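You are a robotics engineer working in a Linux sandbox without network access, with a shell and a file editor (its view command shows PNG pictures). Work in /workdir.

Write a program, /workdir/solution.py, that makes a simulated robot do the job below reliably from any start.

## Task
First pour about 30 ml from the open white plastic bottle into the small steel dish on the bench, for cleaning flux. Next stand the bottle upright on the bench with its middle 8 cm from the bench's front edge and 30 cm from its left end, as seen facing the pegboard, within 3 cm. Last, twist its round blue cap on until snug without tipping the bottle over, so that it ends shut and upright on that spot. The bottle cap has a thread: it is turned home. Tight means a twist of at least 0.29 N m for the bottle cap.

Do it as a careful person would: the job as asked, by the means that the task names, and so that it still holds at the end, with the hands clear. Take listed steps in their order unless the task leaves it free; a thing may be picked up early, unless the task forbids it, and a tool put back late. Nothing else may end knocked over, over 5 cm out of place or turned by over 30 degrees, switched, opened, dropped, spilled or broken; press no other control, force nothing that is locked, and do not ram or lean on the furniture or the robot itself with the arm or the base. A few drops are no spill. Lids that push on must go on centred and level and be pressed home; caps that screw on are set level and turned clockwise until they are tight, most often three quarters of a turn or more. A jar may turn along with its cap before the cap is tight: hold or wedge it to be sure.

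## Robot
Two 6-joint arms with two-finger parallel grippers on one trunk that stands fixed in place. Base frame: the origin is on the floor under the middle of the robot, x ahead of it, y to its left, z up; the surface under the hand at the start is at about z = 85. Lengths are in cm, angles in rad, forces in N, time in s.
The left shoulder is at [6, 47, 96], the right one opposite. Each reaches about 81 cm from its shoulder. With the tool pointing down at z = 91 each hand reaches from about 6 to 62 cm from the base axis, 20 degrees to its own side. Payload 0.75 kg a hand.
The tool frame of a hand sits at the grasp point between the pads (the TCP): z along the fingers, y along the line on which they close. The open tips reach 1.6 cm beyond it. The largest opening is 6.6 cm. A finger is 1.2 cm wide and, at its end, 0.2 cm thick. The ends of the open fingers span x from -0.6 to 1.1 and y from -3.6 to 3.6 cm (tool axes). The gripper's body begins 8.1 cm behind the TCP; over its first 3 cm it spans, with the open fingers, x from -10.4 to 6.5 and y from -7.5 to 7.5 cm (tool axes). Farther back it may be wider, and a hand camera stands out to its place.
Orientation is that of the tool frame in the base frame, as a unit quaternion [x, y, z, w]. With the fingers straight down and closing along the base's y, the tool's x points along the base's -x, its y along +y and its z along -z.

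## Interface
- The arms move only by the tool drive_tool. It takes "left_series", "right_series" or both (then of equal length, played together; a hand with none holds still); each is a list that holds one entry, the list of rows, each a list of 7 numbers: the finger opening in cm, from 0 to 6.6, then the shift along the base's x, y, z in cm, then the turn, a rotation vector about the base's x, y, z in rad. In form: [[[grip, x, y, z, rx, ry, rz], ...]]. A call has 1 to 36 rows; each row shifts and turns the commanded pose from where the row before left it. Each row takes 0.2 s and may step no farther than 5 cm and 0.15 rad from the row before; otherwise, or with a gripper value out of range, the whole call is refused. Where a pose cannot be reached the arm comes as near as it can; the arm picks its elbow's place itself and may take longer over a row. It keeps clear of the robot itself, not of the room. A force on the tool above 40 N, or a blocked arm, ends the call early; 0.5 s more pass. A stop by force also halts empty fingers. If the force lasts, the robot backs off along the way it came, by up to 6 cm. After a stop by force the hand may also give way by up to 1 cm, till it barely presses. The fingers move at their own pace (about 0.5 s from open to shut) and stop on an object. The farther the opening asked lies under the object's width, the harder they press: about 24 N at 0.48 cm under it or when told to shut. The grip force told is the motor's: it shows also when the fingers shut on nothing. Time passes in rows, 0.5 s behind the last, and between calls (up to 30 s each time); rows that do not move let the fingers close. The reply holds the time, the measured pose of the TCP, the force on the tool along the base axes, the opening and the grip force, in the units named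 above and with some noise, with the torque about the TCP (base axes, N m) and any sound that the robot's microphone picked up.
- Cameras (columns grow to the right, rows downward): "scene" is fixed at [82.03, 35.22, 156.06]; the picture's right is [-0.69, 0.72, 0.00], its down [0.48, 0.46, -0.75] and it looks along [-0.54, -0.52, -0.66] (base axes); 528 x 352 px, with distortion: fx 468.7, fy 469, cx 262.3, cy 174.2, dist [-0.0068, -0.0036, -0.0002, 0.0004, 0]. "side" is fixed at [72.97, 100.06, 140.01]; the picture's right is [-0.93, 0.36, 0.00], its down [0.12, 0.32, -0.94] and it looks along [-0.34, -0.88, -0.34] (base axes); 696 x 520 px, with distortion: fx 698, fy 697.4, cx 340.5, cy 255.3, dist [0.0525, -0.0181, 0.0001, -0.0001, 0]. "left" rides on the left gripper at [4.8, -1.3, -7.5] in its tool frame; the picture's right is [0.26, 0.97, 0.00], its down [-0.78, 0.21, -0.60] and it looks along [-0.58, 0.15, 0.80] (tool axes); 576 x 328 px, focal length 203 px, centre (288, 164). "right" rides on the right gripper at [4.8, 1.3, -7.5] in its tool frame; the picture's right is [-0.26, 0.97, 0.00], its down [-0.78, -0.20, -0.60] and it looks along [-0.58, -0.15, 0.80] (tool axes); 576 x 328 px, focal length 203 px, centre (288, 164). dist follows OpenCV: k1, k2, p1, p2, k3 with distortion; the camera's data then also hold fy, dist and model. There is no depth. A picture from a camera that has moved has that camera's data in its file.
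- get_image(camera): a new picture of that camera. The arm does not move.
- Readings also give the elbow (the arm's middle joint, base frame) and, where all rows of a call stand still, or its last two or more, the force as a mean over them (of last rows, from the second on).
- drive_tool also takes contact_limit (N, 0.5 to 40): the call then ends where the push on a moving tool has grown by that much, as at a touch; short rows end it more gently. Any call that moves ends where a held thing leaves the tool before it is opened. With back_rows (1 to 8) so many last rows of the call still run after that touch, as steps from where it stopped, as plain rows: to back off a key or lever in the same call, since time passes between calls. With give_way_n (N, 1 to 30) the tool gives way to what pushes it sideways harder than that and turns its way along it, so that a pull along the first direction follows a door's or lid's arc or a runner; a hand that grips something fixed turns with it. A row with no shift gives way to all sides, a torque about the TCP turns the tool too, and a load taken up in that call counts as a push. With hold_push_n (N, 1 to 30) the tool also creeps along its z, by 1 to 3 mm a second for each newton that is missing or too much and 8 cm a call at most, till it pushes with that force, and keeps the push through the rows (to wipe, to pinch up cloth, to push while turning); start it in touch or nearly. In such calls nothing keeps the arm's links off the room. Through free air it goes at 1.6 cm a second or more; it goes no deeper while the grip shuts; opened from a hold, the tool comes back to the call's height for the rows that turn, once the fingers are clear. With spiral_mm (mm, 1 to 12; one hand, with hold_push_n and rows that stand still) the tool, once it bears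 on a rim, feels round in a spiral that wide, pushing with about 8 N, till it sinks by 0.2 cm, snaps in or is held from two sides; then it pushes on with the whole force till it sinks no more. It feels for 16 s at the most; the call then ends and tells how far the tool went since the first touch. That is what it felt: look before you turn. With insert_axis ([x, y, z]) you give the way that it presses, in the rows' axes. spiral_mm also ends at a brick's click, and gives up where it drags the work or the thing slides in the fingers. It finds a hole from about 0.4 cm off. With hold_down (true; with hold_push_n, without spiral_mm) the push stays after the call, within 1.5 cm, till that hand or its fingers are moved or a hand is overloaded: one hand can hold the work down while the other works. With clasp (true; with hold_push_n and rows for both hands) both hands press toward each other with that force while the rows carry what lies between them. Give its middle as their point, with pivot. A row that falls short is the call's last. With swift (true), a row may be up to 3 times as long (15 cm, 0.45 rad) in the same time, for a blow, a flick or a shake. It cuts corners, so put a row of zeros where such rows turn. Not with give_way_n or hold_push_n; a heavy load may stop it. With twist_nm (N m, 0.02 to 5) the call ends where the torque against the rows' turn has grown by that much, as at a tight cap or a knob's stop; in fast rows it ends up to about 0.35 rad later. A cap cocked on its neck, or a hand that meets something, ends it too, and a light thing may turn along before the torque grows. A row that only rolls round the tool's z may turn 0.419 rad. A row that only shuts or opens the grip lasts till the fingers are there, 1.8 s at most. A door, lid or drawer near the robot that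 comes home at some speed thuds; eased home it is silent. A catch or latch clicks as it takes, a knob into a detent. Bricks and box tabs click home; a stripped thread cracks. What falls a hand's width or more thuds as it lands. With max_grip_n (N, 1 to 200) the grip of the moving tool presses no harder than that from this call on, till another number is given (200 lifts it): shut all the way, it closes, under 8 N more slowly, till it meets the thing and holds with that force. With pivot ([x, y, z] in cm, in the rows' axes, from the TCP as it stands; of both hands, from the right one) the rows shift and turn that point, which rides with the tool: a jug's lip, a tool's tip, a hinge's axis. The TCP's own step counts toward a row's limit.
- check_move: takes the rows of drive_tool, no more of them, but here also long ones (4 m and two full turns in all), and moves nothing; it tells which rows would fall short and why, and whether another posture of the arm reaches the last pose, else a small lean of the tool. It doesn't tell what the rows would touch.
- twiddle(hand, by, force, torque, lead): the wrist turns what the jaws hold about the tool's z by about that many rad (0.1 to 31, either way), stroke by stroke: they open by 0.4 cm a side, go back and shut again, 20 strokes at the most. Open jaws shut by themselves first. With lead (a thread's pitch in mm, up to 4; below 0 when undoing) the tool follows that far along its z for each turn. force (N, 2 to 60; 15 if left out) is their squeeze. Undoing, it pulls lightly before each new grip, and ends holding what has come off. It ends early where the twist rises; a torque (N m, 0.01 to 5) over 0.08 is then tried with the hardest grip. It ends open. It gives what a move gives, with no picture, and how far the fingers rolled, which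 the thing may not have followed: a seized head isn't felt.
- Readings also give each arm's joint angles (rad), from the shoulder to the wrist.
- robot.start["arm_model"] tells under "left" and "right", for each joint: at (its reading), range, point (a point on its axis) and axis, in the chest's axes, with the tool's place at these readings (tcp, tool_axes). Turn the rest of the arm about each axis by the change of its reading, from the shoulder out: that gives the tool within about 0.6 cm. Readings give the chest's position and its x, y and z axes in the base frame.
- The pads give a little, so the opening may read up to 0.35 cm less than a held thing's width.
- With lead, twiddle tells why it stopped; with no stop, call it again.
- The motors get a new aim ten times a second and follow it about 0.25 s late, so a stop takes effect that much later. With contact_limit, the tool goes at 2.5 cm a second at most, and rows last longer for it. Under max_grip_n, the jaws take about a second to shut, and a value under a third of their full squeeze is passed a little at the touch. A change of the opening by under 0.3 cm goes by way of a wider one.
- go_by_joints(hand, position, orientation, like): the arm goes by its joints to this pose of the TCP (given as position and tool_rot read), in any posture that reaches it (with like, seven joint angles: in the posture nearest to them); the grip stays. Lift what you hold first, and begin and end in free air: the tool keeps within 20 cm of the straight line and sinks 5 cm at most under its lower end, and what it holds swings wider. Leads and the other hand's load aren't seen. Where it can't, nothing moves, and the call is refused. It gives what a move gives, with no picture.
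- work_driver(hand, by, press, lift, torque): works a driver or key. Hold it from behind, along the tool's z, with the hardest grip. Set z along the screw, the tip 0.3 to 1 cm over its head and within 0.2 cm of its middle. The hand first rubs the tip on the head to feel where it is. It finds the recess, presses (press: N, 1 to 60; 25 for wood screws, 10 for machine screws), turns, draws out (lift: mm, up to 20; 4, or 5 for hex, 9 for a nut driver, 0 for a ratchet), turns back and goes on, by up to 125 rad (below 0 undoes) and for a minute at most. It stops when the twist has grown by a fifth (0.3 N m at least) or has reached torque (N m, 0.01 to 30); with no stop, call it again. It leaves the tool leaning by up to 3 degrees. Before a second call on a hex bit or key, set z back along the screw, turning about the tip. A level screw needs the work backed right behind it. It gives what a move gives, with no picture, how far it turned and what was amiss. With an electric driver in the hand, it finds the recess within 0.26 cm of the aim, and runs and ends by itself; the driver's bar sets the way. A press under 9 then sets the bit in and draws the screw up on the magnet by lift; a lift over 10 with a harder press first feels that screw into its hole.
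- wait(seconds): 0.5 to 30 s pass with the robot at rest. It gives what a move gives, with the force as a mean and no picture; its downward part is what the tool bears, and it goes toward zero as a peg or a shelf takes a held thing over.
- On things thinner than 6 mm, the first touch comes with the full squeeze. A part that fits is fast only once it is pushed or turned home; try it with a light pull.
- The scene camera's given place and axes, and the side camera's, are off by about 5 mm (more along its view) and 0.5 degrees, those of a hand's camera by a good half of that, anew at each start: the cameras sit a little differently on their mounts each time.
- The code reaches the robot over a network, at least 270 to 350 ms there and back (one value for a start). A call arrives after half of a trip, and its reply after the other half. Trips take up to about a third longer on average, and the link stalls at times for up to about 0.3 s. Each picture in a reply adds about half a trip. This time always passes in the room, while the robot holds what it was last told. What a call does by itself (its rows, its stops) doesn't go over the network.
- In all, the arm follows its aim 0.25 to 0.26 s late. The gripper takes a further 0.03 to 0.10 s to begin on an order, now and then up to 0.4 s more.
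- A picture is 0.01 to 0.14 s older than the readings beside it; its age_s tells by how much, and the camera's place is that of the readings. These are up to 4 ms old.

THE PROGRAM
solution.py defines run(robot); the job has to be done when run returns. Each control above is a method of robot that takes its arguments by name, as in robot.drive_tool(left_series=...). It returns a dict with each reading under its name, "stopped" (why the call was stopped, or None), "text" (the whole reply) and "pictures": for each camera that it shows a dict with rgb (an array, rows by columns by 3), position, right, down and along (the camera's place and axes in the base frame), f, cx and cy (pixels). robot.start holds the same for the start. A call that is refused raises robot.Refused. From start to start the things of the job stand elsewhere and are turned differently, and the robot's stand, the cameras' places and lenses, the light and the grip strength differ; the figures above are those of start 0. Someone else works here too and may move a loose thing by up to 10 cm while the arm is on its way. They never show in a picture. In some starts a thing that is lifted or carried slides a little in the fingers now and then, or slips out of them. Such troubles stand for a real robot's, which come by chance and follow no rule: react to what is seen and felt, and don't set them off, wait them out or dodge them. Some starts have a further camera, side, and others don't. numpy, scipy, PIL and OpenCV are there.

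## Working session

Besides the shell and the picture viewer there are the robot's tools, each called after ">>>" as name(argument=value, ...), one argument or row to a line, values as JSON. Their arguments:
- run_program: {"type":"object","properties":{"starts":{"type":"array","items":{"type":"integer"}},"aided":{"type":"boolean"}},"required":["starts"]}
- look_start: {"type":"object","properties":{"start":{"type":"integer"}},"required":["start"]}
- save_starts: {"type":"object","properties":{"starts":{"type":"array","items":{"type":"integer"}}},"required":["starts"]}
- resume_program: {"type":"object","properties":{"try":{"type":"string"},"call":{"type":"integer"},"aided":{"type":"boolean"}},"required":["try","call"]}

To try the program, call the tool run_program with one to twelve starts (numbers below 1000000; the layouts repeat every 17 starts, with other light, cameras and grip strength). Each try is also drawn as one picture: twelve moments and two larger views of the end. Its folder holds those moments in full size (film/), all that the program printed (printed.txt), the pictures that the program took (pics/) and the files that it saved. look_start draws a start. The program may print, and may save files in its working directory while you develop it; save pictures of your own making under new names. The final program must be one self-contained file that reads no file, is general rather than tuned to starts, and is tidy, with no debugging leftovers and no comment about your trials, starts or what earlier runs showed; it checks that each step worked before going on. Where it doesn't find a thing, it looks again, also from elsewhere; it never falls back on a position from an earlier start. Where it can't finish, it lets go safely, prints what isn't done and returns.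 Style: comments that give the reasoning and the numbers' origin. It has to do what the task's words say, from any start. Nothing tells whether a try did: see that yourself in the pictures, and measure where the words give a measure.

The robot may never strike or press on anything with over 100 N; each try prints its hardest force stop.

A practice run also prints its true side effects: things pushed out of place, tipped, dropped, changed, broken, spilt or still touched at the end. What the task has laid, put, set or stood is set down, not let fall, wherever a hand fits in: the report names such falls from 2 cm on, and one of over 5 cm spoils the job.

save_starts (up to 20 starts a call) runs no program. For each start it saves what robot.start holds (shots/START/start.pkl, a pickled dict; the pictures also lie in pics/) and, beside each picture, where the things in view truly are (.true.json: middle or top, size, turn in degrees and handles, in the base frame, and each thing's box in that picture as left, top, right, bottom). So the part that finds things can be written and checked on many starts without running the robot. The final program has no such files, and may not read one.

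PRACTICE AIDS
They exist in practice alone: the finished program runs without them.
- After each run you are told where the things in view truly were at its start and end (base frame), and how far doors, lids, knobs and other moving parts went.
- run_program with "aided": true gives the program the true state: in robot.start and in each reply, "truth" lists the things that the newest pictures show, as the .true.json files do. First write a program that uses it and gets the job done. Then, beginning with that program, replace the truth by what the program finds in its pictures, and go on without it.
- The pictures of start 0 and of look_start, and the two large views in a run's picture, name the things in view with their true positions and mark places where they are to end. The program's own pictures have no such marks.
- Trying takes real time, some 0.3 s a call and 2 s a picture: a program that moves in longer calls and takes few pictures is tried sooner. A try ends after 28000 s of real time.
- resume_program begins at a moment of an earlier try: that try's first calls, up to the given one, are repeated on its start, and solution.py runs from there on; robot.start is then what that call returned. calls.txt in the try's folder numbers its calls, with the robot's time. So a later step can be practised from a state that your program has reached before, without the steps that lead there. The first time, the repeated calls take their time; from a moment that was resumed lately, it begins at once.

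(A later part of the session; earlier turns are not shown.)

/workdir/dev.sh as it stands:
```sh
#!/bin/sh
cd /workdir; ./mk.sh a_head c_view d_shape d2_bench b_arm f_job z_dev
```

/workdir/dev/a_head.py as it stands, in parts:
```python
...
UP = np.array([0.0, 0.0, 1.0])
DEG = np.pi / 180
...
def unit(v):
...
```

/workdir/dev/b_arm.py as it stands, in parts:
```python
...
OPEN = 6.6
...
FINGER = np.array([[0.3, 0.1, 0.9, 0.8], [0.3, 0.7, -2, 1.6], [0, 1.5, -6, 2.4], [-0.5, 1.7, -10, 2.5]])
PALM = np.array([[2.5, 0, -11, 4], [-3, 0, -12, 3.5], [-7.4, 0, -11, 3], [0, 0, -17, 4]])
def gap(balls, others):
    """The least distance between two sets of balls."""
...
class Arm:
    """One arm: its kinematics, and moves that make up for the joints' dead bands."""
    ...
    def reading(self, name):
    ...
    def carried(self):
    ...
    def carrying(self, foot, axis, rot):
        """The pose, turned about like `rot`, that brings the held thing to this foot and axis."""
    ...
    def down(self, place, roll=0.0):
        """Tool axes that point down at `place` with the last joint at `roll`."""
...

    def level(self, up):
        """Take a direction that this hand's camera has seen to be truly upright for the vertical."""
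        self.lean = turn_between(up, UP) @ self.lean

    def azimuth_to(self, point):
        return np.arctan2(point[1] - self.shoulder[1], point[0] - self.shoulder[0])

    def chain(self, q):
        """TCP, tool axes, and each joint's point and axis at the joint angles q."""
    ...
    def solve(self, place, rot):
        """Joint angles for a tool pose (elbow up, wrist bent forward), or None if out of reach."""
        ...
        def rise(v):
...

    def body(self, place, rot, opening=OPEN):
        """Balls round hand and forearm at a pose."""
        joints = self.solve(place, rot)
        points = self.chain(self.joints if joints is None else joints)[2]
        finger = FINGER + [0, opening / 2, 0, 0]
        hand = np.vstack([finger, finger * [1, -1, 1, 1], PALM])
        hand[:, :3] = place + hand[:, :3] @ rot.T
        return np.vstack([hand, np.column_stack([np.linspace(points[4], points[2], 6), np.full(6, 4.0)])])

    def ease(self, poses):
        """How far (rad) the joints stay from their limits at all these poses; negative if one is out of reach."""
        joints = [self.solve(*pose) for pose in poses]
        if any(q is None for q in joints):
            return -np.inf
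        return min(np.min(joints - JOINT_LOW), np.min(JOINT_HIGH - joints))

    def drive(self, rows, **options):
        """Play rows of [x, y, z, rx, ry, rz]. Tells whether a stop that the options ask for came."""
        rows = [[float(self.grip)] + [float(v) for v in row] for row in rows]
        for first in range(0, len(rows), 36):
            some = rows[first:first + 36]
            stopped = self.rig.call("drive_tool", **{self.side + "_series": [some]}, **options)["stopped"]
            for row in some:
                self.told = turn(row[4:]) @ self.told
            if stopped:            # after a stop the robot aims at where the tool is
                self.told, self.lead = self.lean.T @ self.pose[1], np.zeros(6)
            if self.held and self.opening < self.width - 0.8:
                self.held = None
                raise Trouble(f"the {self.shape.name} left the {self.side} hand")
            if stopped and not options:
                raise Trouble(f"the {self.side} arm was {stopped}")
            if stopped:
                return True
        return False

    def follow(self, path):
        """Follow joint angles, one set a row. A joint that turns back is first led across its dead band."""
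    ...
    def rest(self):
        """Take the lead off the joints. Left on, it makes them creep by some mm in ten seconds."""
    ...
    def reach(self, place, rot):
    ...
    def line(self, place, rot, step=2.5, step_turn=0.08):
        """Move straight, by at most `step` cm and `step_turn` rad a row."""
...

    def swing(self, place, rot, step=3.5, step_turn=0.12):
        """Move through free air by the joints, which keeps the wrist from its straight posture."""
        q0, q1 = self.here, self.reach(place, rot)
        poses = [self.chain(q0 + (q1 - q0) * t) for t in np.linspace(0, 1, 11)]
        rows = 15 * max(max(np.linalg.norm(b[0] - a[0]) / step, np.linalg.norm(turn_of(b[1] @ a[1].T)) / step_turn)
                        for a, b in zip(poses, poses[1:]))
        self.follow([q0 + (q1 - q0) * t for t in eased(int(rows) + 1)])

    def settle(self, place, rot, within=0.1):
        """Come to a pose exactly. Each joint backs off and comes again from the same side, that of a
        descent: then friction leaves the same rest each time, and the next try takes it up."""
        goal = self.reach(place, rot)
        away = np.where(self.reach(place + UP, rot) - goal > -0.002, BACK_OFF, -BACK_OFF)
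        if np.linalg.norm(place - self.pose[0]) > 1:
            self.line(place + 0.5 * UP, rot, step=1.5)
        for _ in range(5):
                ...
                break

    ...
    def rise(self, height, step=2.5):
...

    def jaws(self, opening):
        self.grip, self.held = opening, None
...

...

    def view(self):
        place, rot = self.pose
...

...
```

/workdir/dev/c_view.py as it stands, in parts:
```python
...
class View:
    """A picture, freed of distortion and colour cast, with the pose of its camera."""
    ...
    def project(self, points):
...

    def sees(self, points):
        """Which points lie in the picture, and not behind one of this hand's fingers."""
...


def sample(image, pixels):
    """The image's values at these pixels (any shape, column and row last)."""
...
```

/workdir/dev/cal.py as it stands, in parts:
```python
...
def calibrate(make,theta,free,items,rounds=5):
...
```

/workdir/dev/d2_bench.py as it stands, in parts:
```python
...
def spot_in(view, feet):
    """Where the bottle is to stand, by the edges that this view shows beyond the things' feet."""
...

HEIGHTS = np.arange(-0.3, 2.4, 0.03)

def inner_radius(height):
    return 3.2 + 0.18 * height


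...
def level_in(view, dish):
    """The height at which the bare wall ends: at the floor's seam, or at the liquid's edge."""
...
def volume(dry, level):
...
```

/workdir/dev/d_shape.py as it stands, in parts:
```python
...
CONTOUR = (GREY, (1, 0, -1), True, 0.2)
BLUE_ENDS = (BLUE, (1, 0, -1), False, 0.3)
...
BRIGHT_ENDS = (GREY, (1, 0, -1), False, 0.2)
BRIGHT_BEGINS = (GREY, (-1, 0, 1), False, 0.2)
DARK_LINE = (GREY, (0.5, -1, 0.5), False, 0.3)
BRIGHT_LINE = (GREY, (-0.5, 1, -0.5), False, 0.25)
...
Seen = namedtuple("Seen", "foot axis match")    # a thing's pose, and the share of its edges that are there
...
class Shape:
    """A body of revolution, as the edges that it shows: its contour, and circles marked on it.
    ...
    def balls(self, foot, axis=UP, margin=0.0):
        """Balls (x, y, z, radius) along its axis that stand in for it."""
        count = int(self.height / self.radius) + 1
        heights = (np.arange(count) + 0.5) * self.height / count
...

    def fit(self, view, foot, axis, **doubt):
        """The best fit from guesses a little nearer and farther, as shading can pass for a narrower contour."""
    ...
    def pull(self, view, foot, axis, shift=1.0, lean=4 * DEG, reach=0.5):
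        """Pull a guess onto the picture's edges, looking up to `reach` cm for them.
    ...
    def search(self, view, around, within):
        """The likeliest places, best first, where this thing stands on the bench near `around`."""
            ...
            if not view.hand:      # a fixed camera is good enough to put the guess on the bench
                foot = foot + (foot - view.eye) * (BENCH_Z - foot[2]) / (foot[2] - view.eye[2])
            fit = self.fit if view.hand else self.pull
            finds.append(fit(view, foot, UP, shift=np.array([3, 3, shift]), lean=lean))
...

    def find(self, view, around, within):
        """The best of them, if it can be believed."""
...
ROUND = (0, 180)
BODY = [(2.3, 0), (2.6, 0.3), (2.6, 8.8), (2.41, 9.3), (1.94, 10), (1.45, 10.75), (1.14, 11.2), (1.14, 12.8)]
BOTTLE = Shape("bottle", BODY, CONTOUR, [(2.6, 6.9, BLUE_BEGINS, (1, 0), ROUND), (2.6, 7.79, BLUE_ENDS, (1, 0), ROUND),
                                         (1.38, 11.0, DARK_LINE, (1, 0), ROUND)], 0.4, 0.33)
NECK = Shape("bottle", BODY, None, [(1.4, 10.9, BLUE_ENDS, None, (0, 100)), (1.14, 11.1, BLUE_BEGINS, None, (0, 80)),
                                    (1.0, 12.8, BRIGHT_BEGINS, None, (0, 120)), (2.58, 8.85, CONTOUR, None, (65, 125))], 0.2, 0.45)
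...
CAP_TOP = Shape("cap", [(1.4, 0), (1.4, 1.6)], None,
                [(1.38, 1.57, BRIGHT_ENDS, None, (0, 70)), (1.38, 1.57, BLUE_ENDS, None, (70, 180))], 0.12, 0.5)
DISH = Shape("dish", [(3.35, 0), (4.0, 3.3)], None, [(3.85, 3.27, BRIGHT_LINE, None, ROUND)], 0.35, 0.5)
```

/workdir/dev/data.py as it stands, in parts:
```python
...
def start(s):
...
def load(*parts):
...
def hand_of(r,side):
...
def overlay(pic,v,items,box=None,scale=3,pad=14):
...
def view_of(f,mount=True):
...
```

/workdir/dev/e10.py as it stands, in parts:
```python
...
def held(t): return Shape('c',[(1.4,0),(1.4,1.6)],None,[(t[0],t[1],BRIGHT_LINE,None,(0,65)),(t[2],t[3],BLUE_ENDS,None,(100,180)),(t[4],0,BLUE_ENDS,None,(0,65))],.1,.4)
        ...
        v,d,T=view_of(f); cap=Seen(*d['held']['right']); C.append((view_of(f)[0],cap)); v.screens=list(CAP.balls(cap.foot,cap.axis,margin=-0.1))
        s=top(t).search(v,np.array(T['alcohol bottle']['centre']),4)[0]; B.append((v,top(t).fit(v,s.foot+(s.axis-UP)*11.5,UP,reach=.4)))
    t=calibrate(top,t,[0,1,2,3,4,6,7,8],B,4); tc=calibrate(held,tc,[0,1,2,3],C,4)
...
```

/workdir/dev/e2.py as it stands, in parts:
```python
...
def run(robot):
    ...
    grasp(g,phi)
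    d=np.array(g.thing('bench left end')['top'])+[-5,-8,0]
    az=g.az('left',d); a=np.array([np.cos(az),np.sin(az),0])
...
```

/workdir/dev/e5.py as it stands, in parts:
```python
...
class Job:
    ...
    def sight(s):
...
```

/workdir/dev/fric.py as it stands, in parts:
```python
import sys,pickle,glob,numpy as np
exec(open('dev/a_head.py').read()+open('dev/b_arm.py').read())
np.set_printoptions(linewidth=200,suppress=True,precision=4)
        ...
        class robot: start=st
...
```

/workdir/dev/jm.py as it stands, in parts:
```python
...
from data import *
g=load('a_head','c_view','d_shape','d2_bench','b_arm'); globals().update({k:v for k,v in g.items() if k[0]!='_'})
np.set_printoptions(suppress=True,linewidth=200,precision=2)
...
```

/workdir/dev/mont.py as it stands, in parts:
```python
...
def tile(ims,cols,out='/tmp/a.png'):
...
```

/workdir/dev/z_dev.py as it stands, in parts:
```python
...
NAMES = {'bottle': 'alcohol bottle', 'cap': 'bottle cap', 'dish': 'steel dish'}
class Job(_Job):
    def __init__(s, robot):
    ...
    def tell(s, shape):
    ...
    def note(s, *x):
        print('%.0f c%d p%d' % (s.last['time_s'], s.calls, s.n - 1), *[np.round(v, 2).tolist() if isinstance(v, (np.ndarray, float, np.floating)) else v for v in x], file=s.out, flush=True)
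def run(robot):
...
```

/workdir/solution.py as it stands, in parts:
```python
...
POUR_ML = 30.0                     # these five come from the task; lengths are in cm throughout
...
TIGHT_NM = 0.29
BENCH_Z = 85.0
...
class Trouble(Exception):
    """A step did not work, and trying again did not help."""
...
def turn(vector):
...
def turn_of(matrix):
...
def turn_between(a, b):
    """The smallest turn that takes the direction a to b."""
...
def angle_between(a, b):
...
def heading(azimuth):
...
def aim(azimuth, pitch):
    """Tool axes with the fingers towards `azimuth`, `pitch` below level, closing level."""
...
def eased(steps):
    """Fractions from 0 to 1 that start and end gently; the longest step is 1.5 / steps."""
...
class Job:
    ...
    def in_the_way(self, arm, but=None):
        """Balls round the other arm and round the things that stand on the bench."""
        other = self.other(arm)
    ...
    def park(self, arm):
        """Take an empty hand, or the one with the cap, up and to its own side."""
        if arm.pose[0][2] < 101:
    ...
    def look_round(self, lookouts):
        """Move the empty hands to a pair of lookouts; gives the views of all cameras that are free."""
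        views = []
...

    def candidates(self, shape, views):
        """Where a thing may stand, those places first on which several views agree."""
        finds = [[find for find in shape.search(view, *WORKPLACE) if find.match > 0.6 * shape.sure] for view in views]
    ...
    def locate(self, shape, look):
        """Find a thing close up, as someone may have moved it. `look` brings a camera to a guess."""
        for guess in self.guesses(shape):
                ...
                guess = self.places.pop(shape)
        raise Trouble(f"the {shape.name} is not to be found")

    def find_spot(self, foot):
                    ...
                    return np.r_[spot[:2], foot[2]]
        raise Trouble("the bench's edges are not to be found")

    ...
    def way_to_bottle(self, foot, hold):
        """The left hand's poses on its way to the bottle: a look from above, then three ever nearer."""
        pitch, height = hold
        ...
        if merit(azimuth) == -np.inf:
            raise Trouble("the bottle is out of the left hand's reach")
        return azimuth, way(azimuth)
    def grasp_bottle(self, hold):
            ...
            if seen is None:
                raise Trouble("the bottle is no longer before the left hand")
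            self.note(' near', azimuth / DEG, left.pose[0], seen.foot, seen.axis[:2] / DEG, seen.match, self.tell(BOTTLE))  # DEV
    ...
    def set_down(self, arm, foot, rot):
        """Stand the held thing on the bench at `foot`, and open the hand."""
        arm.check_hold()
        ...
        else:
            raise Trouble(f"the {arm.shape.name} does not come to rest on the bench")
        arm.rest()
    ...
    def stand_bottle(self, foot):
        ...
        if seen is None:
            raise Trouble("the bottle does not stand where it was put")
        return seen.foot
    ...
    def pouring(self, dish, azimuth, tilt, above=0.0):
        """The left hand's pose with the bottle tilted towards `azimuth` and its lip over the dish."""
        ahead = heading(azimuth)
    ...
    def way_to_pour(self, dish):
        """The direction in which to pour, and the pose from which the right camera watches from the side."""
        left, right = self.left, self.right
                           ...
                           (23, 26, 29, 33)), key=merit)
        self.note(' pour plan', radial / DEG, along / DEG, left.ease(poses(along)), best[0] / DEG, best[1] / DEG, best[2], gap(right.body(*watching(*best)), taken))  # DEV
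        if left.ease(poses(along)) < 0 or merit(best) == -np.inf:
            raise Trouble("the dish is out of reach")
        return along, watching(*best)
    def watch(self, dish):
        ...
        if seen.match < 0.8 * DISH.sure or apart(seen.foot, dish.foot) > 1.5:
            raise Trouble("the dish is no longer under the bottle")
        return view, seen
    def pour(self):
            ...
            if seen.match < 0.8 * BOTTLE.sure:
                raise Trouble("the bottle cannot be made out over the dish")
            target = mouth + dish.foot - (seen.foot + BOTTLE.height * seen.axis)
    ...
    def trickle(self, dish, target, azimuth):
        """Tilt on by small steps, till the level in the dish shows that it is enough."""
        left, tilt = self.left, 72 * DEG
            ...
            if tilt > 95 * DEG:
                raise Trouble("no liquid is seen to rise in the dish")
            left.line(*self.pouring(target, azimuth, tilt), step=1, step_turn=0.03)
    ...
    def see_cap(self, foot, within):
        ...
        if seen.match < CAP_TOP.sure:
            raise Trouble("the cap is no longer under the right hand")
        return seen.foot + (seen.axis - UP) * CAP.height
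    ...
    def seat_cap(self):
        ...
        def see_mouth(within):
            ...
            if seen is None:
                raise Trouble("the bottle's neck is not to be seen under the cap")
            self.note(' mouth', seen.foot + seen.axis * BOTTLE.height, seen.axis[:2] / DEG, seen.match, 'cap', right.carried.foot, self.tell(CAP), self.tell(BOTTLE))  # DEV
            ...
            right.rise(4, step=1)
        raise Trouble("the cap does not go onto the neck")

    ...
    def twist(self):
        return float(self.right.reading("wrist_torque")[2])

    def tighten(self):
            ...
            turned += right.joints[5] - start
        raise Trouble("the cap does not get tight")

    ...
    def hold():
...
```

```bash
cd /workdir
cat > dev/e11.py <<'E'
import sys; sys.path.insert(0,'/workdir/dev')
from cal import *
from e10 import held
for run in ('020_start3','019_start0'):
  for k in (1,.965):
    sh=Shape('c',[(1.4,0),(1.4,1.6)],None,[(1.336*k,1.6,BRIGHT_LINE,None,(0,65)),(1.367*k,1.58,BLUE_ENDS,None,(70,180)),(1.4*k,0,BLUE_ENDS,None,(0,65))],.1,.4)
    out=[]
    for f in sorted(glob.glob(f'runs/{run}/p*right_cap*')):
        d=pickle.load(open(f,'rb')); 
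        v,d,T=view_of(f)
        if not out:
            last=pickle.load(open(sorted(glob.glob(f'runs/{run}/p*right_cap*'))[-1],'rb')); L=last['lean']['right']; M=last['mount']['right']
        h=hand_of(d['r'],'right'); v=View(d['pic'],h); v.hand=(h[0],L@h[1],h[2]); v.eye=h[0]+L@(v.eye-h[0])+L@h[1]@M; v.axes=v.axes@L.T
        s=CAP_TOP.search(v,np.array(T['bottle cap']['centre']),3)
        if not s: continue
        s0=s[0]; s=sh.fit(v,s0.foot+(s0.axis-UP)*1.6,UP,reach=.3); out.append(1)
        print(run,k,f[-18:-14],round(h[0][2],1),s.foot+s.axis*1.6,(s.axis[:2]/DEG).round(1),round(s.match,2),'old',(s0.foot+s0.axis*1.6)[2].round(2),round(s0.match,2))
def dish(t): return Shape('d',[(t[0],0),(3.85,3.05),(4.0,3.15),(t[1],3.3)],CONTOUR,[(t[2],t[3],BRIGHT_ENDS,None,(0,70)),(t[4],t[5],BRIGHT_ENDS,None,(120,180))],.25,.4)
F=['runs/020_start1/p012_right_dish.pkl','runs/020_start14/p012_right_dish.pkl']+sorted(glob.glob('runs/020_start3/p*right_dish*')+glob.glob('runs/019_start0/p*right_dish*'))
t=[3.35,3.95,4.0,3.12,3.25,.25]; items=[]
for f in F:
    v,d,T=view_of(f); r=dish(t).search(v,np.array(T['steel dish']['centre']),13); items.append((v,r[0])); print(f[5:22],[(x.foot.round(1).tolist(),round(x.match,2)) for x in r[:3]])
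t=calibrate(dish,t,[0,1,3,4,5],items,4); ims=[]
for f,(v,s) in list(zip(F,items))[:4]+list(zip(F,items))[5:7]:
    p=v.project(s.foot+UP*1.6); box=np.array([p[0]-48,p[1]-40,p[0]+48,p[1]+40]).astype(int); print(s.foot,s.axis[:2]/DEG,s.match,level_in(v,s) if 'level_in' in globals() else '')
    ims.append(overlay(pickle.load(open(f,'rb'))['pic'],v,[(dish(t),s)],box,4.5)[::-1,::-1].copy())
tile(ims,3)
E
rm -f /tmp/a.png; python3 dev/e11.py
```

```text
020_start3 1 p034 104.2 [ 30.002 -15.671  86.966] [-3.4 -0.8] 0.89 old 87.2 0.95
020_start3 1 p035 94.4 [ 29.978 -15.756  87.099] [0.6 1. ] 0.79 old 87.11 0.93
020_start3 1 p036 93.6 [ 29.963 -15.774  87.092] [-1.6  0.3] 0.93 old 87.17 0.97
020_start3 1 p037 89.1 [ 29.916 -15.582  87.17 ] [-1.5 -0.6] 0.9 old 87.21 0.92
020_start3 1 p038 87.6 [ 29.881 -15.553  87.188] [-1.5 -0.5] 0.88 old 87.2 0.88
020_start3 1 p039 87.5 [ 29.9   -15.61   87.187] [-1.3 -0.6] 0.81 old 87.19 0.81
020_start3 1 p040 89.7 [ 29.966 -15.605  89.417] [-1.4 -0.6] 0.79 old 89.39 0.78
020_start3 0.965 p034 104.2 [ 29.926 -15.834  87.738] [-3.3 -1. ] 0.89 old 87.2 0.95
020_start3 0.965 p035 94.4 [ 29.878 -15.903  87.588] [0.4 0.7] 0.79 old 87.11 0.93
020_start3 0.965 p036 93.6 [ 30.061 -15.755  87.568] [-1.4  0.2] 0.93 old 87.17 0.97
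020_start3 0.965 p037 89.1 [ 30.057 -15.571  87.474] [-1.  -0.4] 0.9 old 87.21 0.92
020_start3 0.965 p038 87.6 [ 30.02  -15.54   87.435] [-1.  -0.5] 0.87 old 87.2 0.88
020_start3 0.965 p039 87.5 [ 30.037 -15.591  87.433] [-0.8 -0.5] 0.84 old 87.19 0.81
020_start3 0.965 p040 89.7 [ 30.103 -15.587  89.662] [-1.  -0.5] 0.81 old 89.39 0.78
019_start0 1 p036 104.1 [ 35.358 -19.738  85.877] [-3.3 -2.6] 0.87 old 86.39 0.95
019_start0 1 p037 93.2 [ 35.278 -19.887  86.359] [ 1.8 -1.1] 0.84 old 86.45 0.93
019_start0 1 p038 93.1 [ 35.227 -19.89   86.301] [ 1.8 -1.3] 0.91 old 86.46 0.95
019_start0 1 p039 88.4 [ 35.284 -19.861  86.341] [ 1.8 -1.8] 0.89 old 86.38 0.92
019_start0 1 p040 86.7 [ 35.304 -19.893  86.325] [ 1.9 -1.8] 0.87 old 86.37 0.91
019_start0 1 p041 86.6 [ 35.284 -19.831  86.328] [ 2.1 -1.6] 0.81 old 86.31 0.81
019_start0 1 p042 88.8 [ 35.214 -19.944  88.552] [ 2.  -1.5] 0.8 old 88.55 0.79
019_start0 0.965 p036 104.1 [ 35.253 -19.967  86.736] [-3.6 -2.9] 0.87 old 86.39 0.95
019_start0 0.965 p037 93.2 [ 35.277 -20.085  86.806] [ 1.7 -1.5] 0.84 old 86.45 0.93
019_start0 0.965 p038 93.1 [ 35.416 -19.915  86.757] [ 2.1 -1.3] 0.9 old 86.46 0.95
019_start0 0.965 p039 88.4 [ 35.449 -19.867  86.653] [ 2.3 -1.8] 0.89 old 86.38 0.92
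019_start0 0.965 p040 86.7 [ 35.467 -19.896  86.573] [ 2.4 -1.9] 0.86 old 86.37 0.91
019_start0 0.965 p041 86.6 [ 35.445 -19.83   86.574] [ 2.5 -1.5] 0.83 old 86.31 0.81
019_start0 0.965 p042 88.8 [ 35.375 -19.942  88.796] [ 2.5 -1.4] 0.82 old 88.55 0.79
020_start1/p012_r [([42.1, 19.8, 84.7], 0.71), ([42.3, 20.6, 84.2], 0.57), ([43.3, 21.0, 83.3], 0.53)]
020_start14/p012_ [([36.5, 23.3, 86.1], 0.69), ([38.1, 24.9, 84.4], 0.47), ([40.1, 27.4, 82.2], 0.44)]
019_start0/p012_r [([37.5, 10.8, 85.4], 0.7), ([38.1, 11.8, 84.6], 0.55), ([39.9, 12.7, 83.2], 0.53)]
019_start0/p014_r [([37.5, 10.8, 85.4], 0.7), ([38.2, 11.9, 84.5], 0.57), ([38.8, 11.6, 84.2], 0.53)]
019_start0/p016_r [([37.5, 10.8, 85.3], 0.69), ([37.6, 11.2, 85.0], 0.63), ([40.9, 12.8, 82.6], 0.5)]
020_start3/p012_r [([28.7, 17.9, 84.3], 0.67), ([29.2, 18.3, 83.8], 0.62), ([29.2, 18.6, 83.3], 0.47)]
020_start3/p014_r [([28.7, 17.9, 84.3], 0.66), ([28.7, 18.0, 84.2], 0.63), ([29.5, 18.6, 83.4], 0.59)]
020_start3/p016_r [([28.7, 17.9, 84.3], 0.64), ([29.4, 18.6, 83.5], 0.62), ([29.4, 18.7, 83.3], 0.44)]
0.681 0.64 [3.363 4.015 4.    3.146 2.997 0.481]
0.694 0.66 [3.378 4.04  4.    3.151 2.899 0.564]
0.697 0.68 [3.374 4.029 4.    3.152 2.865 0.593]
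0.697 0.67 [3.377 4.033 4.    3.151 2.857 0.598]
sd [0.019 0.023 0.012 0.085 0.068]
[42.167 19.988 84.51 ] [2.471 2.921] 0.7277162220173171 
[36.555 23.498 85.946] [ 5.97  -2.598] 0.690534226132304 
[37.585 10.891 85.204] [1.353 0.621] 0.7069064492891252 
[37.587 10.914 85.19 ] [1.733 0.47 ] 0.7108306087433591 
[28.767 17.988 84.124] [4.067 3.908] 0.689623477450001 
[28.73  17.936 84.184] [4.688 4.13 ] 0.6749402437268314 
```

View /tmp/a.png

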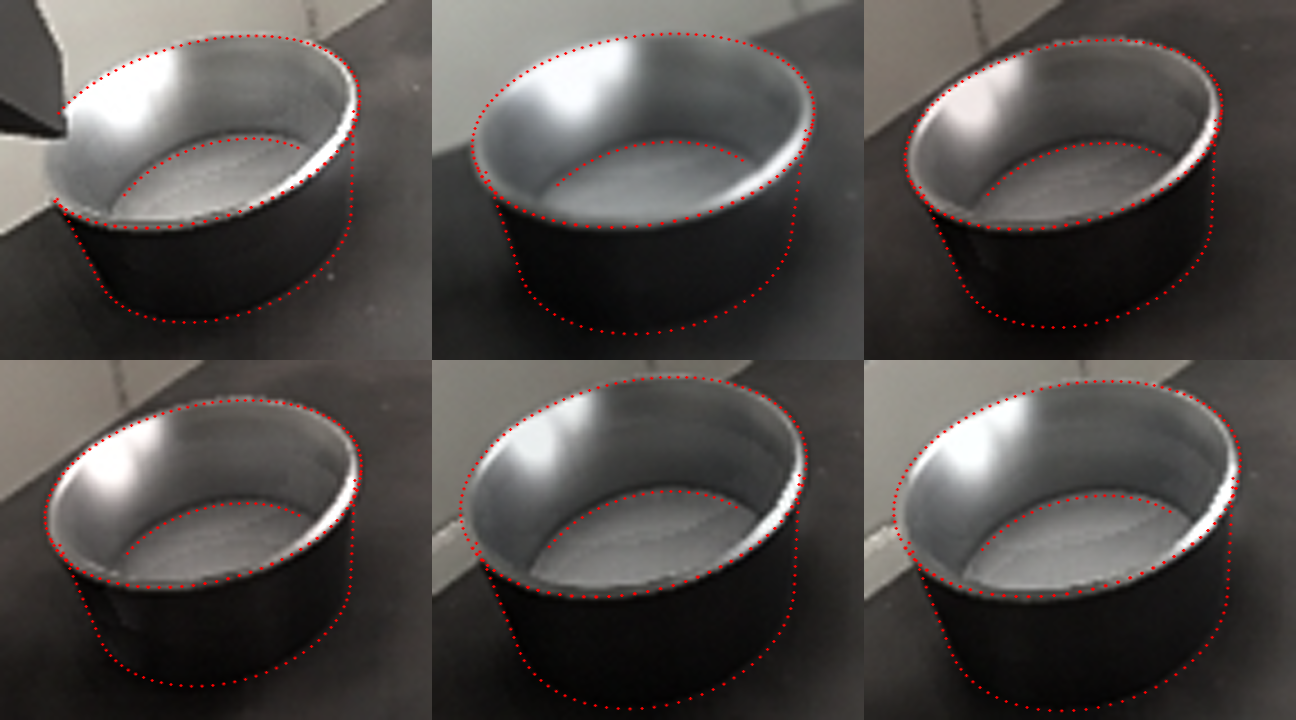

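```bash
cd /workdir && cat > dev/e12.py <<'E'
import sys; sys.path.insert(0,'/workdir/dev')
from cal import *
def dish(t): return Shape('d',[(3.37,0),(3.85,3.05),(4.0,3.15),(4.0,3.3)],CONTOUR,[(t[0],t[1],DARK_LINE,None,(0,180))],.25,.4)
def rim(): return Shape('d',[(3.37,0),(3.85,3.05),(4.0,3.15),(4.0,3.3)],None,[(4.0,3.22,BRIGHT_ENDS,None,(0,180))],.25,.4)
ims=[]
for f in sorted(glob.glob('runs/020*/p00[01]_*_survey*')+glob.glob('runs/020*/p004*')+glob.glob('runs/019*/p04[89]*')+glob.glob('runs/020_start3/p046*')):
    v,d,T=view_of(f)
    if 'steel dish' not in T: continue
    c=np.array(T['steel dish']['centre']); el=np.degrees(np.arcsin(unit(v.eye-c)[2]))
    if el<52: continue
    s=DISH.find(v,c,5)
    if not s: continue
    s=rim().fit(v,s.foot,s.axis,reach=.3,lean=3*DEG)
    # orthographic plan on the floor plane
    g=np.mgrid[-4.5:4.5:.03,-4.5:4.5:.03].transpose(1,2,0); e1=unit(np.cross(s.axis,[0,1,0])); e2=np.cross(s.axis,e1)
    P=s.foot+.2*s.axis+g[...,:1]*e1+g[...,1:]*e2; im=sample(np.asarray(d['pic']['rgb']),v.project(P))[:,:,::-1].copy()
    for r,col in ((3.2,(0,0,255)),(2.9,(0,255,0))):
        for a in np.arange(0,6.28,.2): cv2.circle(im,(int(150+r/.03*np.cos(a)),int(150+r/.03*np.sin(a))),1,col,-1)
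    ims.append(im); print(f,round(el),round(np.linalg.norm(v.eye-c)),round(s.match,2))
tile(ims[:10],5)
E
rm -f /tmp/a.png; python3 dev/e12.py
```

```text
runs/019_start0/p048_right_seat.pkl 56 33 0.7
runs/020_start1/p000_left_survey.pkl 56 41 0.61
runs/020_start14/p000_left_survey.pkl 61 39 0.78
runs/020_start2/p000_left_survey.pkl 57 41 0.68
runs/020_start4/p000_left_survey.pkl 55 42 0.56
runs/020_start6/p000_left_survey.pkl 65 38 0.67
```

View /tmp/a.png

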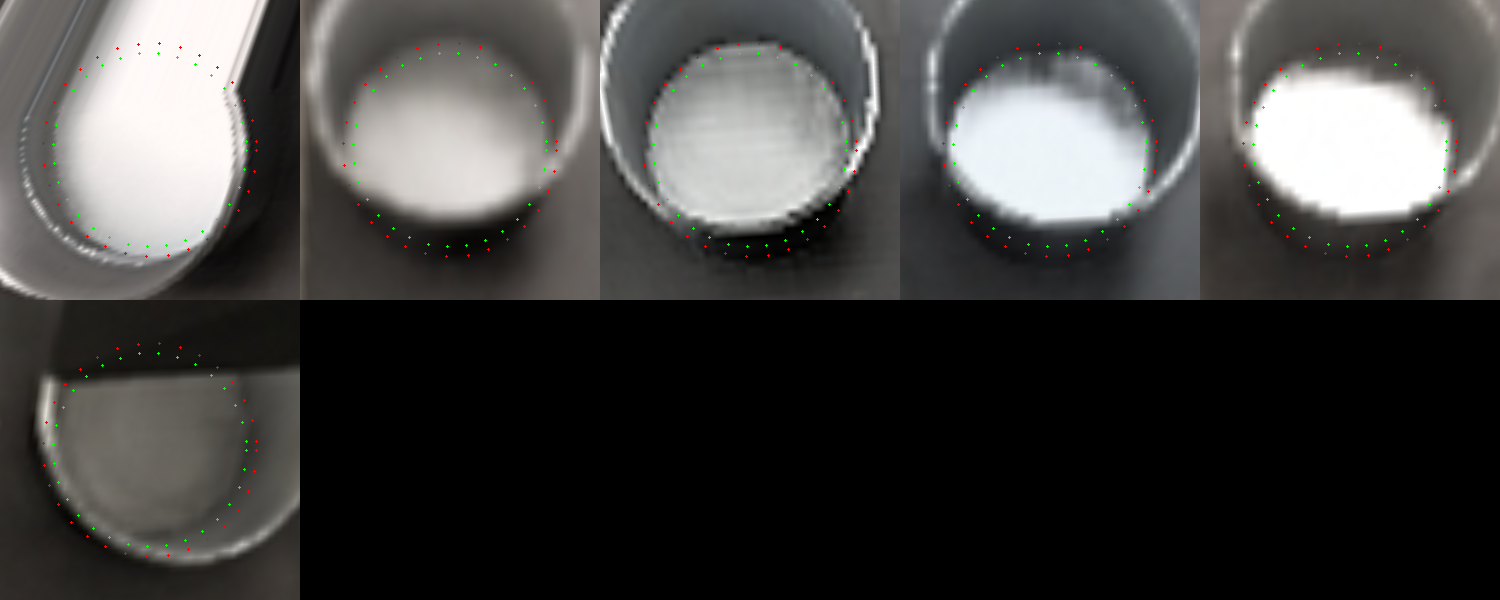

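```bash
cd /workdir && cat > dev/e13.py <<'E'
import sys; sys.path.insert(0,'/workdir/dev')
from data import *
g=load('a_head','c_view','d_shape','d2_bench'); globals().update({k:v for k,v in g.items() if k[0]!='_'})
np.set_printoptions(suppress=True,linewidth=200,precision=2)
items=[]
for s in range(37):
    d,T=start(s); items.append((s,View(d['pictures']['scene']),T))
for f in sorted(glob.glob('runs/02*/p*scene_[gs][rt]*')+glob.glob('runs/019*/p*scene_[gse][rtn]*')):
    v,d,T=view_of(f); items.append((f[5:22],v,T))
out=[]
for s,v,T in items:
    b=np.array(T['alcohol bottle']['centre']); b[2]=85; c=np.array(T['steel dish']['centre']); t=T['bench left end']['centre']; goal=np.array([t[0]-11,t[1]-10,85])
    F=BOTTLE.search(v,b,4.5); D=DISH.find(v,c,5)
    if not F: print(s,'none'); continue
    f=F[0].foot; f=f+(f-v.eye)*(85-f[2])/(f[2]-v.eye[2])
    v.screens=[*BOTTLE.balls(f,margin=.8),*(DISH.balls(D.foot,margin=1.2) if D else [])]
    sp=spot_in(v,np.array([f]+([D.foot] if D else [])))
    e=(sp-f)-(goal-b) if sp is not None else np.ones(3)*99
    if F[0].match<.42 or np.linalg.norm(e)>.7: print(s,[round(x.match,2) for x in F[:3]],'err',e[:2],'abs',(f-b)[:2],D and round(D.match,2))
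    out.append(np.linalg.norm(e))
print(np.sort(out))
E
python3 dev/e13.py
```

```text
Traceback (most recent call last):
  File "/workdir/dev/e13.py", line 12, in <module>
    b=np.array(T['alcohol bottle']['centre']); b[2]=85; c=np.array(T['steel dish']['centre']); t=T['bench left end']['centre']; goal=np.array([t[0]-11,t[1]-10,85])
                                                                                                 ~~~~~~~~~~~~~~~~~~~^^^^^^^^^^
KeyError: 'centre'
```

```bash
cd /workdir && sed -i "s/t=T\['bench left end'\]\['centre'\]/t=T['bench left end']['top']/" dev/e13.py && python3 dev/e13.py
```

```text
1 [0.45, 0.45, 0.45] err [ 0.47 -0.55] abs [ 1.2  -0.51] 0.72
9 [0.47, 0.47, 0.2] err [ 0.59 -0.52] abs [ 0.39 -0.62] 0.73
14 [0.35, 0.21, 0.2] err [-0.5  -0.13] abs [0.26 0.06] 0.6
18 [0.58, 0.58, 0.58] err [ 0.3  -0.75] abs [ 0.51 -2.07] 0.53
21 [0.54, 0.54, 0.32] err [99. 99.] abs [-0.26 -0.2 ] 0.92
22 [0.59, 0.59, 0.15] err [99. 99.] abs [-0.73 -0.11] 0.83
25 [0.56, 0.56] err [ 4.21 -0.75] abs [-0.28 -0.02] 0.89
31 [0.63, 0.63, 0.28] err [ 0.55 -0.86] abs [ 0.67 -1.48] 0.55
34 [0.47, 0.47, 0.22] err [0.09 0.96] abs [-0.05 -0.73] 0.9
019_start0/p009_s [0.59, 0.23] err [ 6.58 -0.07] abs [-0.72 -0.42] 0.87
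020_start1/p009_s [0.44, 0.44, 0.27] err [ 0.66 -0.47] abs [ 1.25 -0.49] 0.7
020_start14/p009_ [0.26, 0.26, 0.24] err [3.35 0.78] abs [-3.6  -1.97] 0.61
020_start3/p009_s [0.54, 0.54, 0.28] err [ -0.21 -16.53] abs [ 0.09 -0.52] None
020_start3/p032_s [0.55, 0.55] err [ 0.13 -0.71] abs [-0.09 -0.45] 0.68
020_start6/p009_s [0.41, 0.41, 0.25] err [-0.06  0.71] abs [-0.73 -0.03] 0.74
[  0.06   0.07   0.1    0.11   0.12   0.18   0.18   0.18   0.2    0.23   0.24   0.25   0.25   0.26   0.26   0.27   0.34   0.34   0.35   0.35   0.36   0.38   0.39   0.42   0.43   0.43   0.52   0.52
   0.53   0.56   0.66   0.67   0.7    0.71   0.72   0.72   0.79   0.8    0.81   0.97   1.02   3.44   4.28   6.58  16.53 171.47 171.47]
```

```bash
cd /workdir && cp dev/f_job.py dev/old_f_job.txt && python3 - <<'E'
def sub(p,pairs):
    s=open(p).read()
    for a,b in pairs:
        assert a in s,(p,a); s=s.replace(a,b)
    open(p,'w').write(s)
p='dev/d_shape.py'; s=open(p).read()
s=s[:s.index('NECK = Shape(')]+'''# The bottle from close above, where it is brighter than all round it, and the blue ring shows in full.
NECK = Shape("bottle", [(2.3, 0), (2.6, 0.3), (2.6, 8.69), (2.43, 9.3), (1.94, 10), (1.0, 12.8)], BRIGHT_ENDS,
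             [(1.37, 10.99, BRIGHT_BEGINS, None, (0, 100)), (1.14, 11.19, BRIGHT_ENDS, None, (0, 75)),
              (0.99, 12.8, BRIGHT_BEGINS, None, (0, 100)), (2.6, 7.08, DARK_LINE, (1, 0.3), (0, 50))], 0.2, 0.38)
CAP = Shape("cap", [(1.4, 0), (1.4, 1.6)], BLUE_ENDS, [], 0.18, 0.42)
# The cap from close above: on the neck only its top is sure, as its foot merges with the blue ring.
TOP_EDGE = [(1.38, 1.57, BRIGHT_ENDS, None, (0, 70)), (1.38, 1.57, BLUE_ENDS, None, (70, 180))]
CAP_TOP = Shape("cap", CAP.profile, None, TOP_EDGE, 0.12, 0.5)
CAP_NEAR = Shape("cap", CAP.profile, None, TOP_EDGE + [(1.4, 0, BLUE_ENDS, None, (0, 65))], 0.12, 0.5)
# From afar the dish is a bright ring. Near by it shows its contour, and while dry the seam of its floor.
BOWL = [(3.37, 0), (3.85, 3.05), (4.0, 3.15), (4.02, 3.3)]
NEAR_RIM, SEAM = (4.0, 3.15, BRIGHT_ENDS, None, (0, 70)), (3.05, 0.44, BRIGHT_ENDS, None, (120, 180))
DISH = Shape("dish", BOWL, None, [(3.85, 3.27, BRIGHT_LINE, None, ROUND)], 0.35, 0.5)
DISH_NEAR = Shape("dish", BOWL, CONTOUR, [NEAR_RIM, SEAM], 0.25, 0.45)
DISH_RIM = Shape("dish", BOWL, CONTOUR, [NEAR_RIM], 0.25, 0.4)
'''
open(p,'w').write(s)
sub('dev/d_shape.py',[('''        """Balls (x, y, z, radius) along its axis that stand in for it."""
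''','''        """Balls (x, y, z, radius) that stand in for it: along its axis, or in a ring if it is flat."""
        if self.height < self.radius:
            ring = [foot + UP * self.height / 2 + heading(k * np.pi / 5) * (self.radius - self.height / 2) for k in range(10)]
            return np.column_stack([ring, np.full(10, 0.6 * self.height + margin)])
'''),
("""                foot = foot + (foot - view.eye) * (BENCH_Z - foot[2]) / (foot[2] - view.eye[2])
""","""                foot = view.at_height(foot, BENCH_Z)
""")])
sub('dev/c_view.py',[('''    def sees(self''','''    def at_height(self, point, height):
        """Where the line of sight through a point passes this height."""
        return self.eye + (point - self.eye) * (height - self.eye[2]) / (point[2] - self.eye[2])

    def sees(self''')])
sub('dev/d2_bench.py',[("return 3.2 + 0.18 * height","return 2.96 + 0.22 * height"),("np.arange(-0.3, 2.4, 0.03)","np.arange(0, 2.6, 0.03)")])
p='dev/b_arm.py'; s=open(p).read()
def cut(s,a,b,new):
    i=s.index(a); j=s.index(b,i); return s[:i]+new+s[j:]
s=cut(s,'    def level(self','    def azimuth_to','''    def level(self, seen):
        """Learn the tool's true lean from a thing that this hand's camera saw standing. Gives it upright."""
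        place, change = self.pose[0], turn_between(seen.axis, UP)
        self.lean = change @ self.lean
        return Seen(place + change @ (seen.foot - place), UP, seen.match)

''')
s=cut(s,'    def body(self','    def ease','''    def body(self, joints):
        """Balls round forearm and hand, and round what it holds, at these joint angles."""
        place, rot, points, _ = self.chain(joints)
        finger = FINGER + [0, (self.width if self.held else self.grip) / 2, 0, 0]
        hand = np.vstack([finger, finger * [1, -1, 1, 1], PALM] + ([self.shape.balls(*self.held[:2])] if self.held else []))
        hand[:, :3] = place + hand[:, :3] @ (self.lean @ rot).T
        return np.vstack([hand, np.column_stack([np.linspace(points[4], points[2], 6), np.full(6, 4.0)])])

    def room(self, poses, obstacles):
        """The least gap to the obstacles at all these poses; there is none at a pose out of reach."""
        joints = [self.solve(*pose) for pose in poses]
        return min(-np.inf if q is None else gap(self.body(q), obstacles) for q in joints)

''')
s=cut(s,'    def swing(self','    def settle','''    def swing(self, joints):
        """Move through free air by the joints, which keeps the wrist from its straight posture."""
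        start = self.here
        step, step_turn = (2, 0.06) if self.held and self.shape is BOTTLE else (3.5, 0.13)     # lest it slop
        poses = [self.chain(q) for q in np.linspace(start, joints, 11)]
        rows = 15 * max(max(np.linalg.norm(b[0] - a[0]) / step, np.linalg.norm(turn_of(b[1] @ a[1].T)) / step_turn)
                        for a, b in zip(poses, poses[1:]))
        self.follow([start + (joints - start) * t for t in eased(int(rows) + 1)])

''')
s=cut(s,'    def jaws(self','    def view(self','''    def sink(self, most):
        """Go down till something bears the hand, and tell whether that came within `most` cm.

        Friction hides a light touch from the force reading, but the soft arm then stops sinking.
        """
        for count in range(int(most / 0.3) + 1):
            before = self.pose[0][2]
            self.rise(-0.3)
            if count and before - self.pose[0][2] < 0.11:
                return True
        return False

    def jaws(self, opening):
        self.grip, self.held = opening, None
        self.drive([np.zeros(6)] * 2)

    def take(self, shape, foot):
        """Shut the jaws on a thing that was seen standing between them."""
        self.jaws(0)
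        # The pads give by up to 0.35 cm.
        if not -0.6 < self.opening - 2 * shape.radius < 0.3:
            raise Trouble(f"the {self.side} hand missed the {shape.name}")
        place, rot = self.pose
        # The jaws bring it to their middle.
        self.shape, self.width = shape, self.opening
        self.held = Seen((foot - place) @ rot * [1, 0, 1], UP @ rot, shape.sure)
        self.check_hold(lean=1.5 * DEG)

    def check_hold(self, ignore=0.0, view=None, **doubt):
        """See how the held thing sits now, and tell how far it has slid. Less than `ignore` cm is not noted."""
        view, (foot, axis, _), (place, rot) = view or self.view(), self.carried, self.pose
        seen = self.shape.fit(view, foot, axis, **doubt)
        if seen.match < 0.9 * self.held.match:     # it may have turned between the pads, or sunk
            turned = [turn(rot[:, 1] * angle * DEG) for angle in (-20, -10, 0, 10, 20)]
            others = [self.shape.fit(view, place + r @ (foot - place) - UP * drop, r @ axis)
                      for r in turned for drop in (0, 0.7, 1.4, 2.1)]
            other = max(others, key=lambda other: other.match)
            seen = other if other.match > 1.15 * seen.match else seen
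        slid = max(np.linalg.norm(seen.foot - foot + (seen.axis - axis) * up) for up in (0, self.shape.height))
        self.rig.note('  hold', self.side, (seen.foot - place) @ rot, seen.axis @ rot, seen.match, 'slid', slid, self.rig.tell(self.shape))  # DEV
        if seen.match < self.shape.sure:
            raise Trouble(f"the {self.shape.name} cannot be made out in the {self.side} hand")
        if slid > ignore:
            self.held = Seen((seen.foot - place) @ rot, seen.axis @ rot, seen.match)
        return slid

''')
s=s.replace("    def drive(self, rows, **options):","    def drive(self, rows, **options):")
open(p,'w').write(s)
E
cat > dev/f_job.py <<'E'


# ---------------------------------------------------------------- the job

# Pairs of places from which the left and the right hand's cameras overlook the bench.
LOOKOUTS = [([24, 20, 113], [25, -20, 113]), ([30, 6, 113], [30, -32, 113]), ([28, 34, 113], [32, -4, 113])]
WORKPLACE = (np.array([38.0, 0.0]), 36)    # middle and radius of what both hands reach
# The left hand's two holds on the bottle, as pitch and height. The first keeps the hand above the
# dish. The second is flatter, so that the right hand can turn over the neck.
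CARRY, STEADY = (28 * DEG, 6.3), (14 * DEG, 5.8)
ML_PER_RAD = 370           # near level, what the bottle gives for more tilt: the moment of the surface about the lip
ENOUGH_ML = POUR_ML - 5
CAP_OPEN = 4.8             # a cm to spare on either side of the cap
WOUND_BACK, WOUND_UP = -2.6, 2.7           # the right wrist's roll at the start and the end of a stroke


def apart(a, b):
    return np.hypot(a[0] - b[0], a[1] - b[1])


class Job:
    def __init__(self, robot):
        self.robot, self.last = robot, robot.start
        self.left, self.right = Arm(self, "left"), Arm(self, "right")
        self.fixed = [name for name in ("scene", "side") if name in robot.start["pictures"]]
        self.places = {}           # where each thing was last seen standing
        self.spots = {}            # where the bottle is to stand, as each fixed camera sees it
        self.spot = None           # and as the left arm reads it
        self.pitch = CARRY[0]      # the pitch of the left hand's present hold
        self.mouth = None          # where the right arm reads the bottle's mouth
        self.poured, self.stands, self.cap_on, self.tight = 0.0, False, False, False

    def call(self, name, **arguments):
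        self.last = getattr(self.robot, name)(**arguments)
        return self.last

    def picture(self, camera):
        return self.robot.get_image(camera=camera)["pictures"][camera]

    # ------------------------------------------------------------ room to move

    def in_the_way(self, arm, but=None):
        """Balls round the other arm and round the things that stand on the bench."""
        other = self.right if arm is self.left else self.left
        taken = [hand.shape.name for hand in (arm, other) if hand.held]
        return np.vstack([other.body(other.here)] + [shape.balls(foot) for shape, foot in self.places.items()
                                                     if shape is not but and shape.name not in taken])

    def travel(self, arm, place, rot):
        """Swing to a pose; with the shoulder raised on the way, if it passes too near to something."""
        obstacles, start, goal = self.in_the_way(arm), arm.here, arm.reach(place, rot)
        up = np.array([0, -0.22, 0, 0, 0, 0])      # this lifts the hand by about 10 cm

        def room(joints):
            balls = arm.body(joints)
            return min(gap(balls, obstacles), np.min(balls[:, 2] - balls[:, 3]) - BENCH_Z)

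        def merit(route):
            return min(needed, *(room(q) for a, b in zip([start] + route, route) for q in np.linspace(a, b, 10)))

        needed = min(3, room(start), room(goal)) - 0.5
        routes = [[goal], [(start + goal) / 2 + up, goal], [start + up, goal], [goal + up, goal], [start + up, goal + up, goal]]
        route = max(routes, key=merit)
        if len(route) > 1 or merit(route) < 1: self.note('  travel', arm.side, place, needed, [round(float(merit(r)), 1) for r in routes])  # DEV
        for joints in route:
            arm.swing(joints)

    def park(self, arm):
        """Take an empty hand, or the one with the cap, up and to its own side."""
        place = np.array([23, 30 * np.sign(arm.shoulder[1]), 111])
        if np.linalg.norm(arm.pose[0] - place) > 3:
            self.travel(arm, place, arm.down(place))

    # ------------------------------------------------------------ finding things

    def look_round(self, lookouts):
        """Move the empty hands to a pair of lookouts; gives the views of all cameras that are free."""
        views = {}
        for arm, place in zip((self.left, self.right), np.array(lookouts, float)):
            pose = place, aim(-0.2 * np.sign(arm.shoulder[1]), 92 * DEG)
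            if not arm.held and arm.room([pose], self.in_the_way(arm)) > 3:
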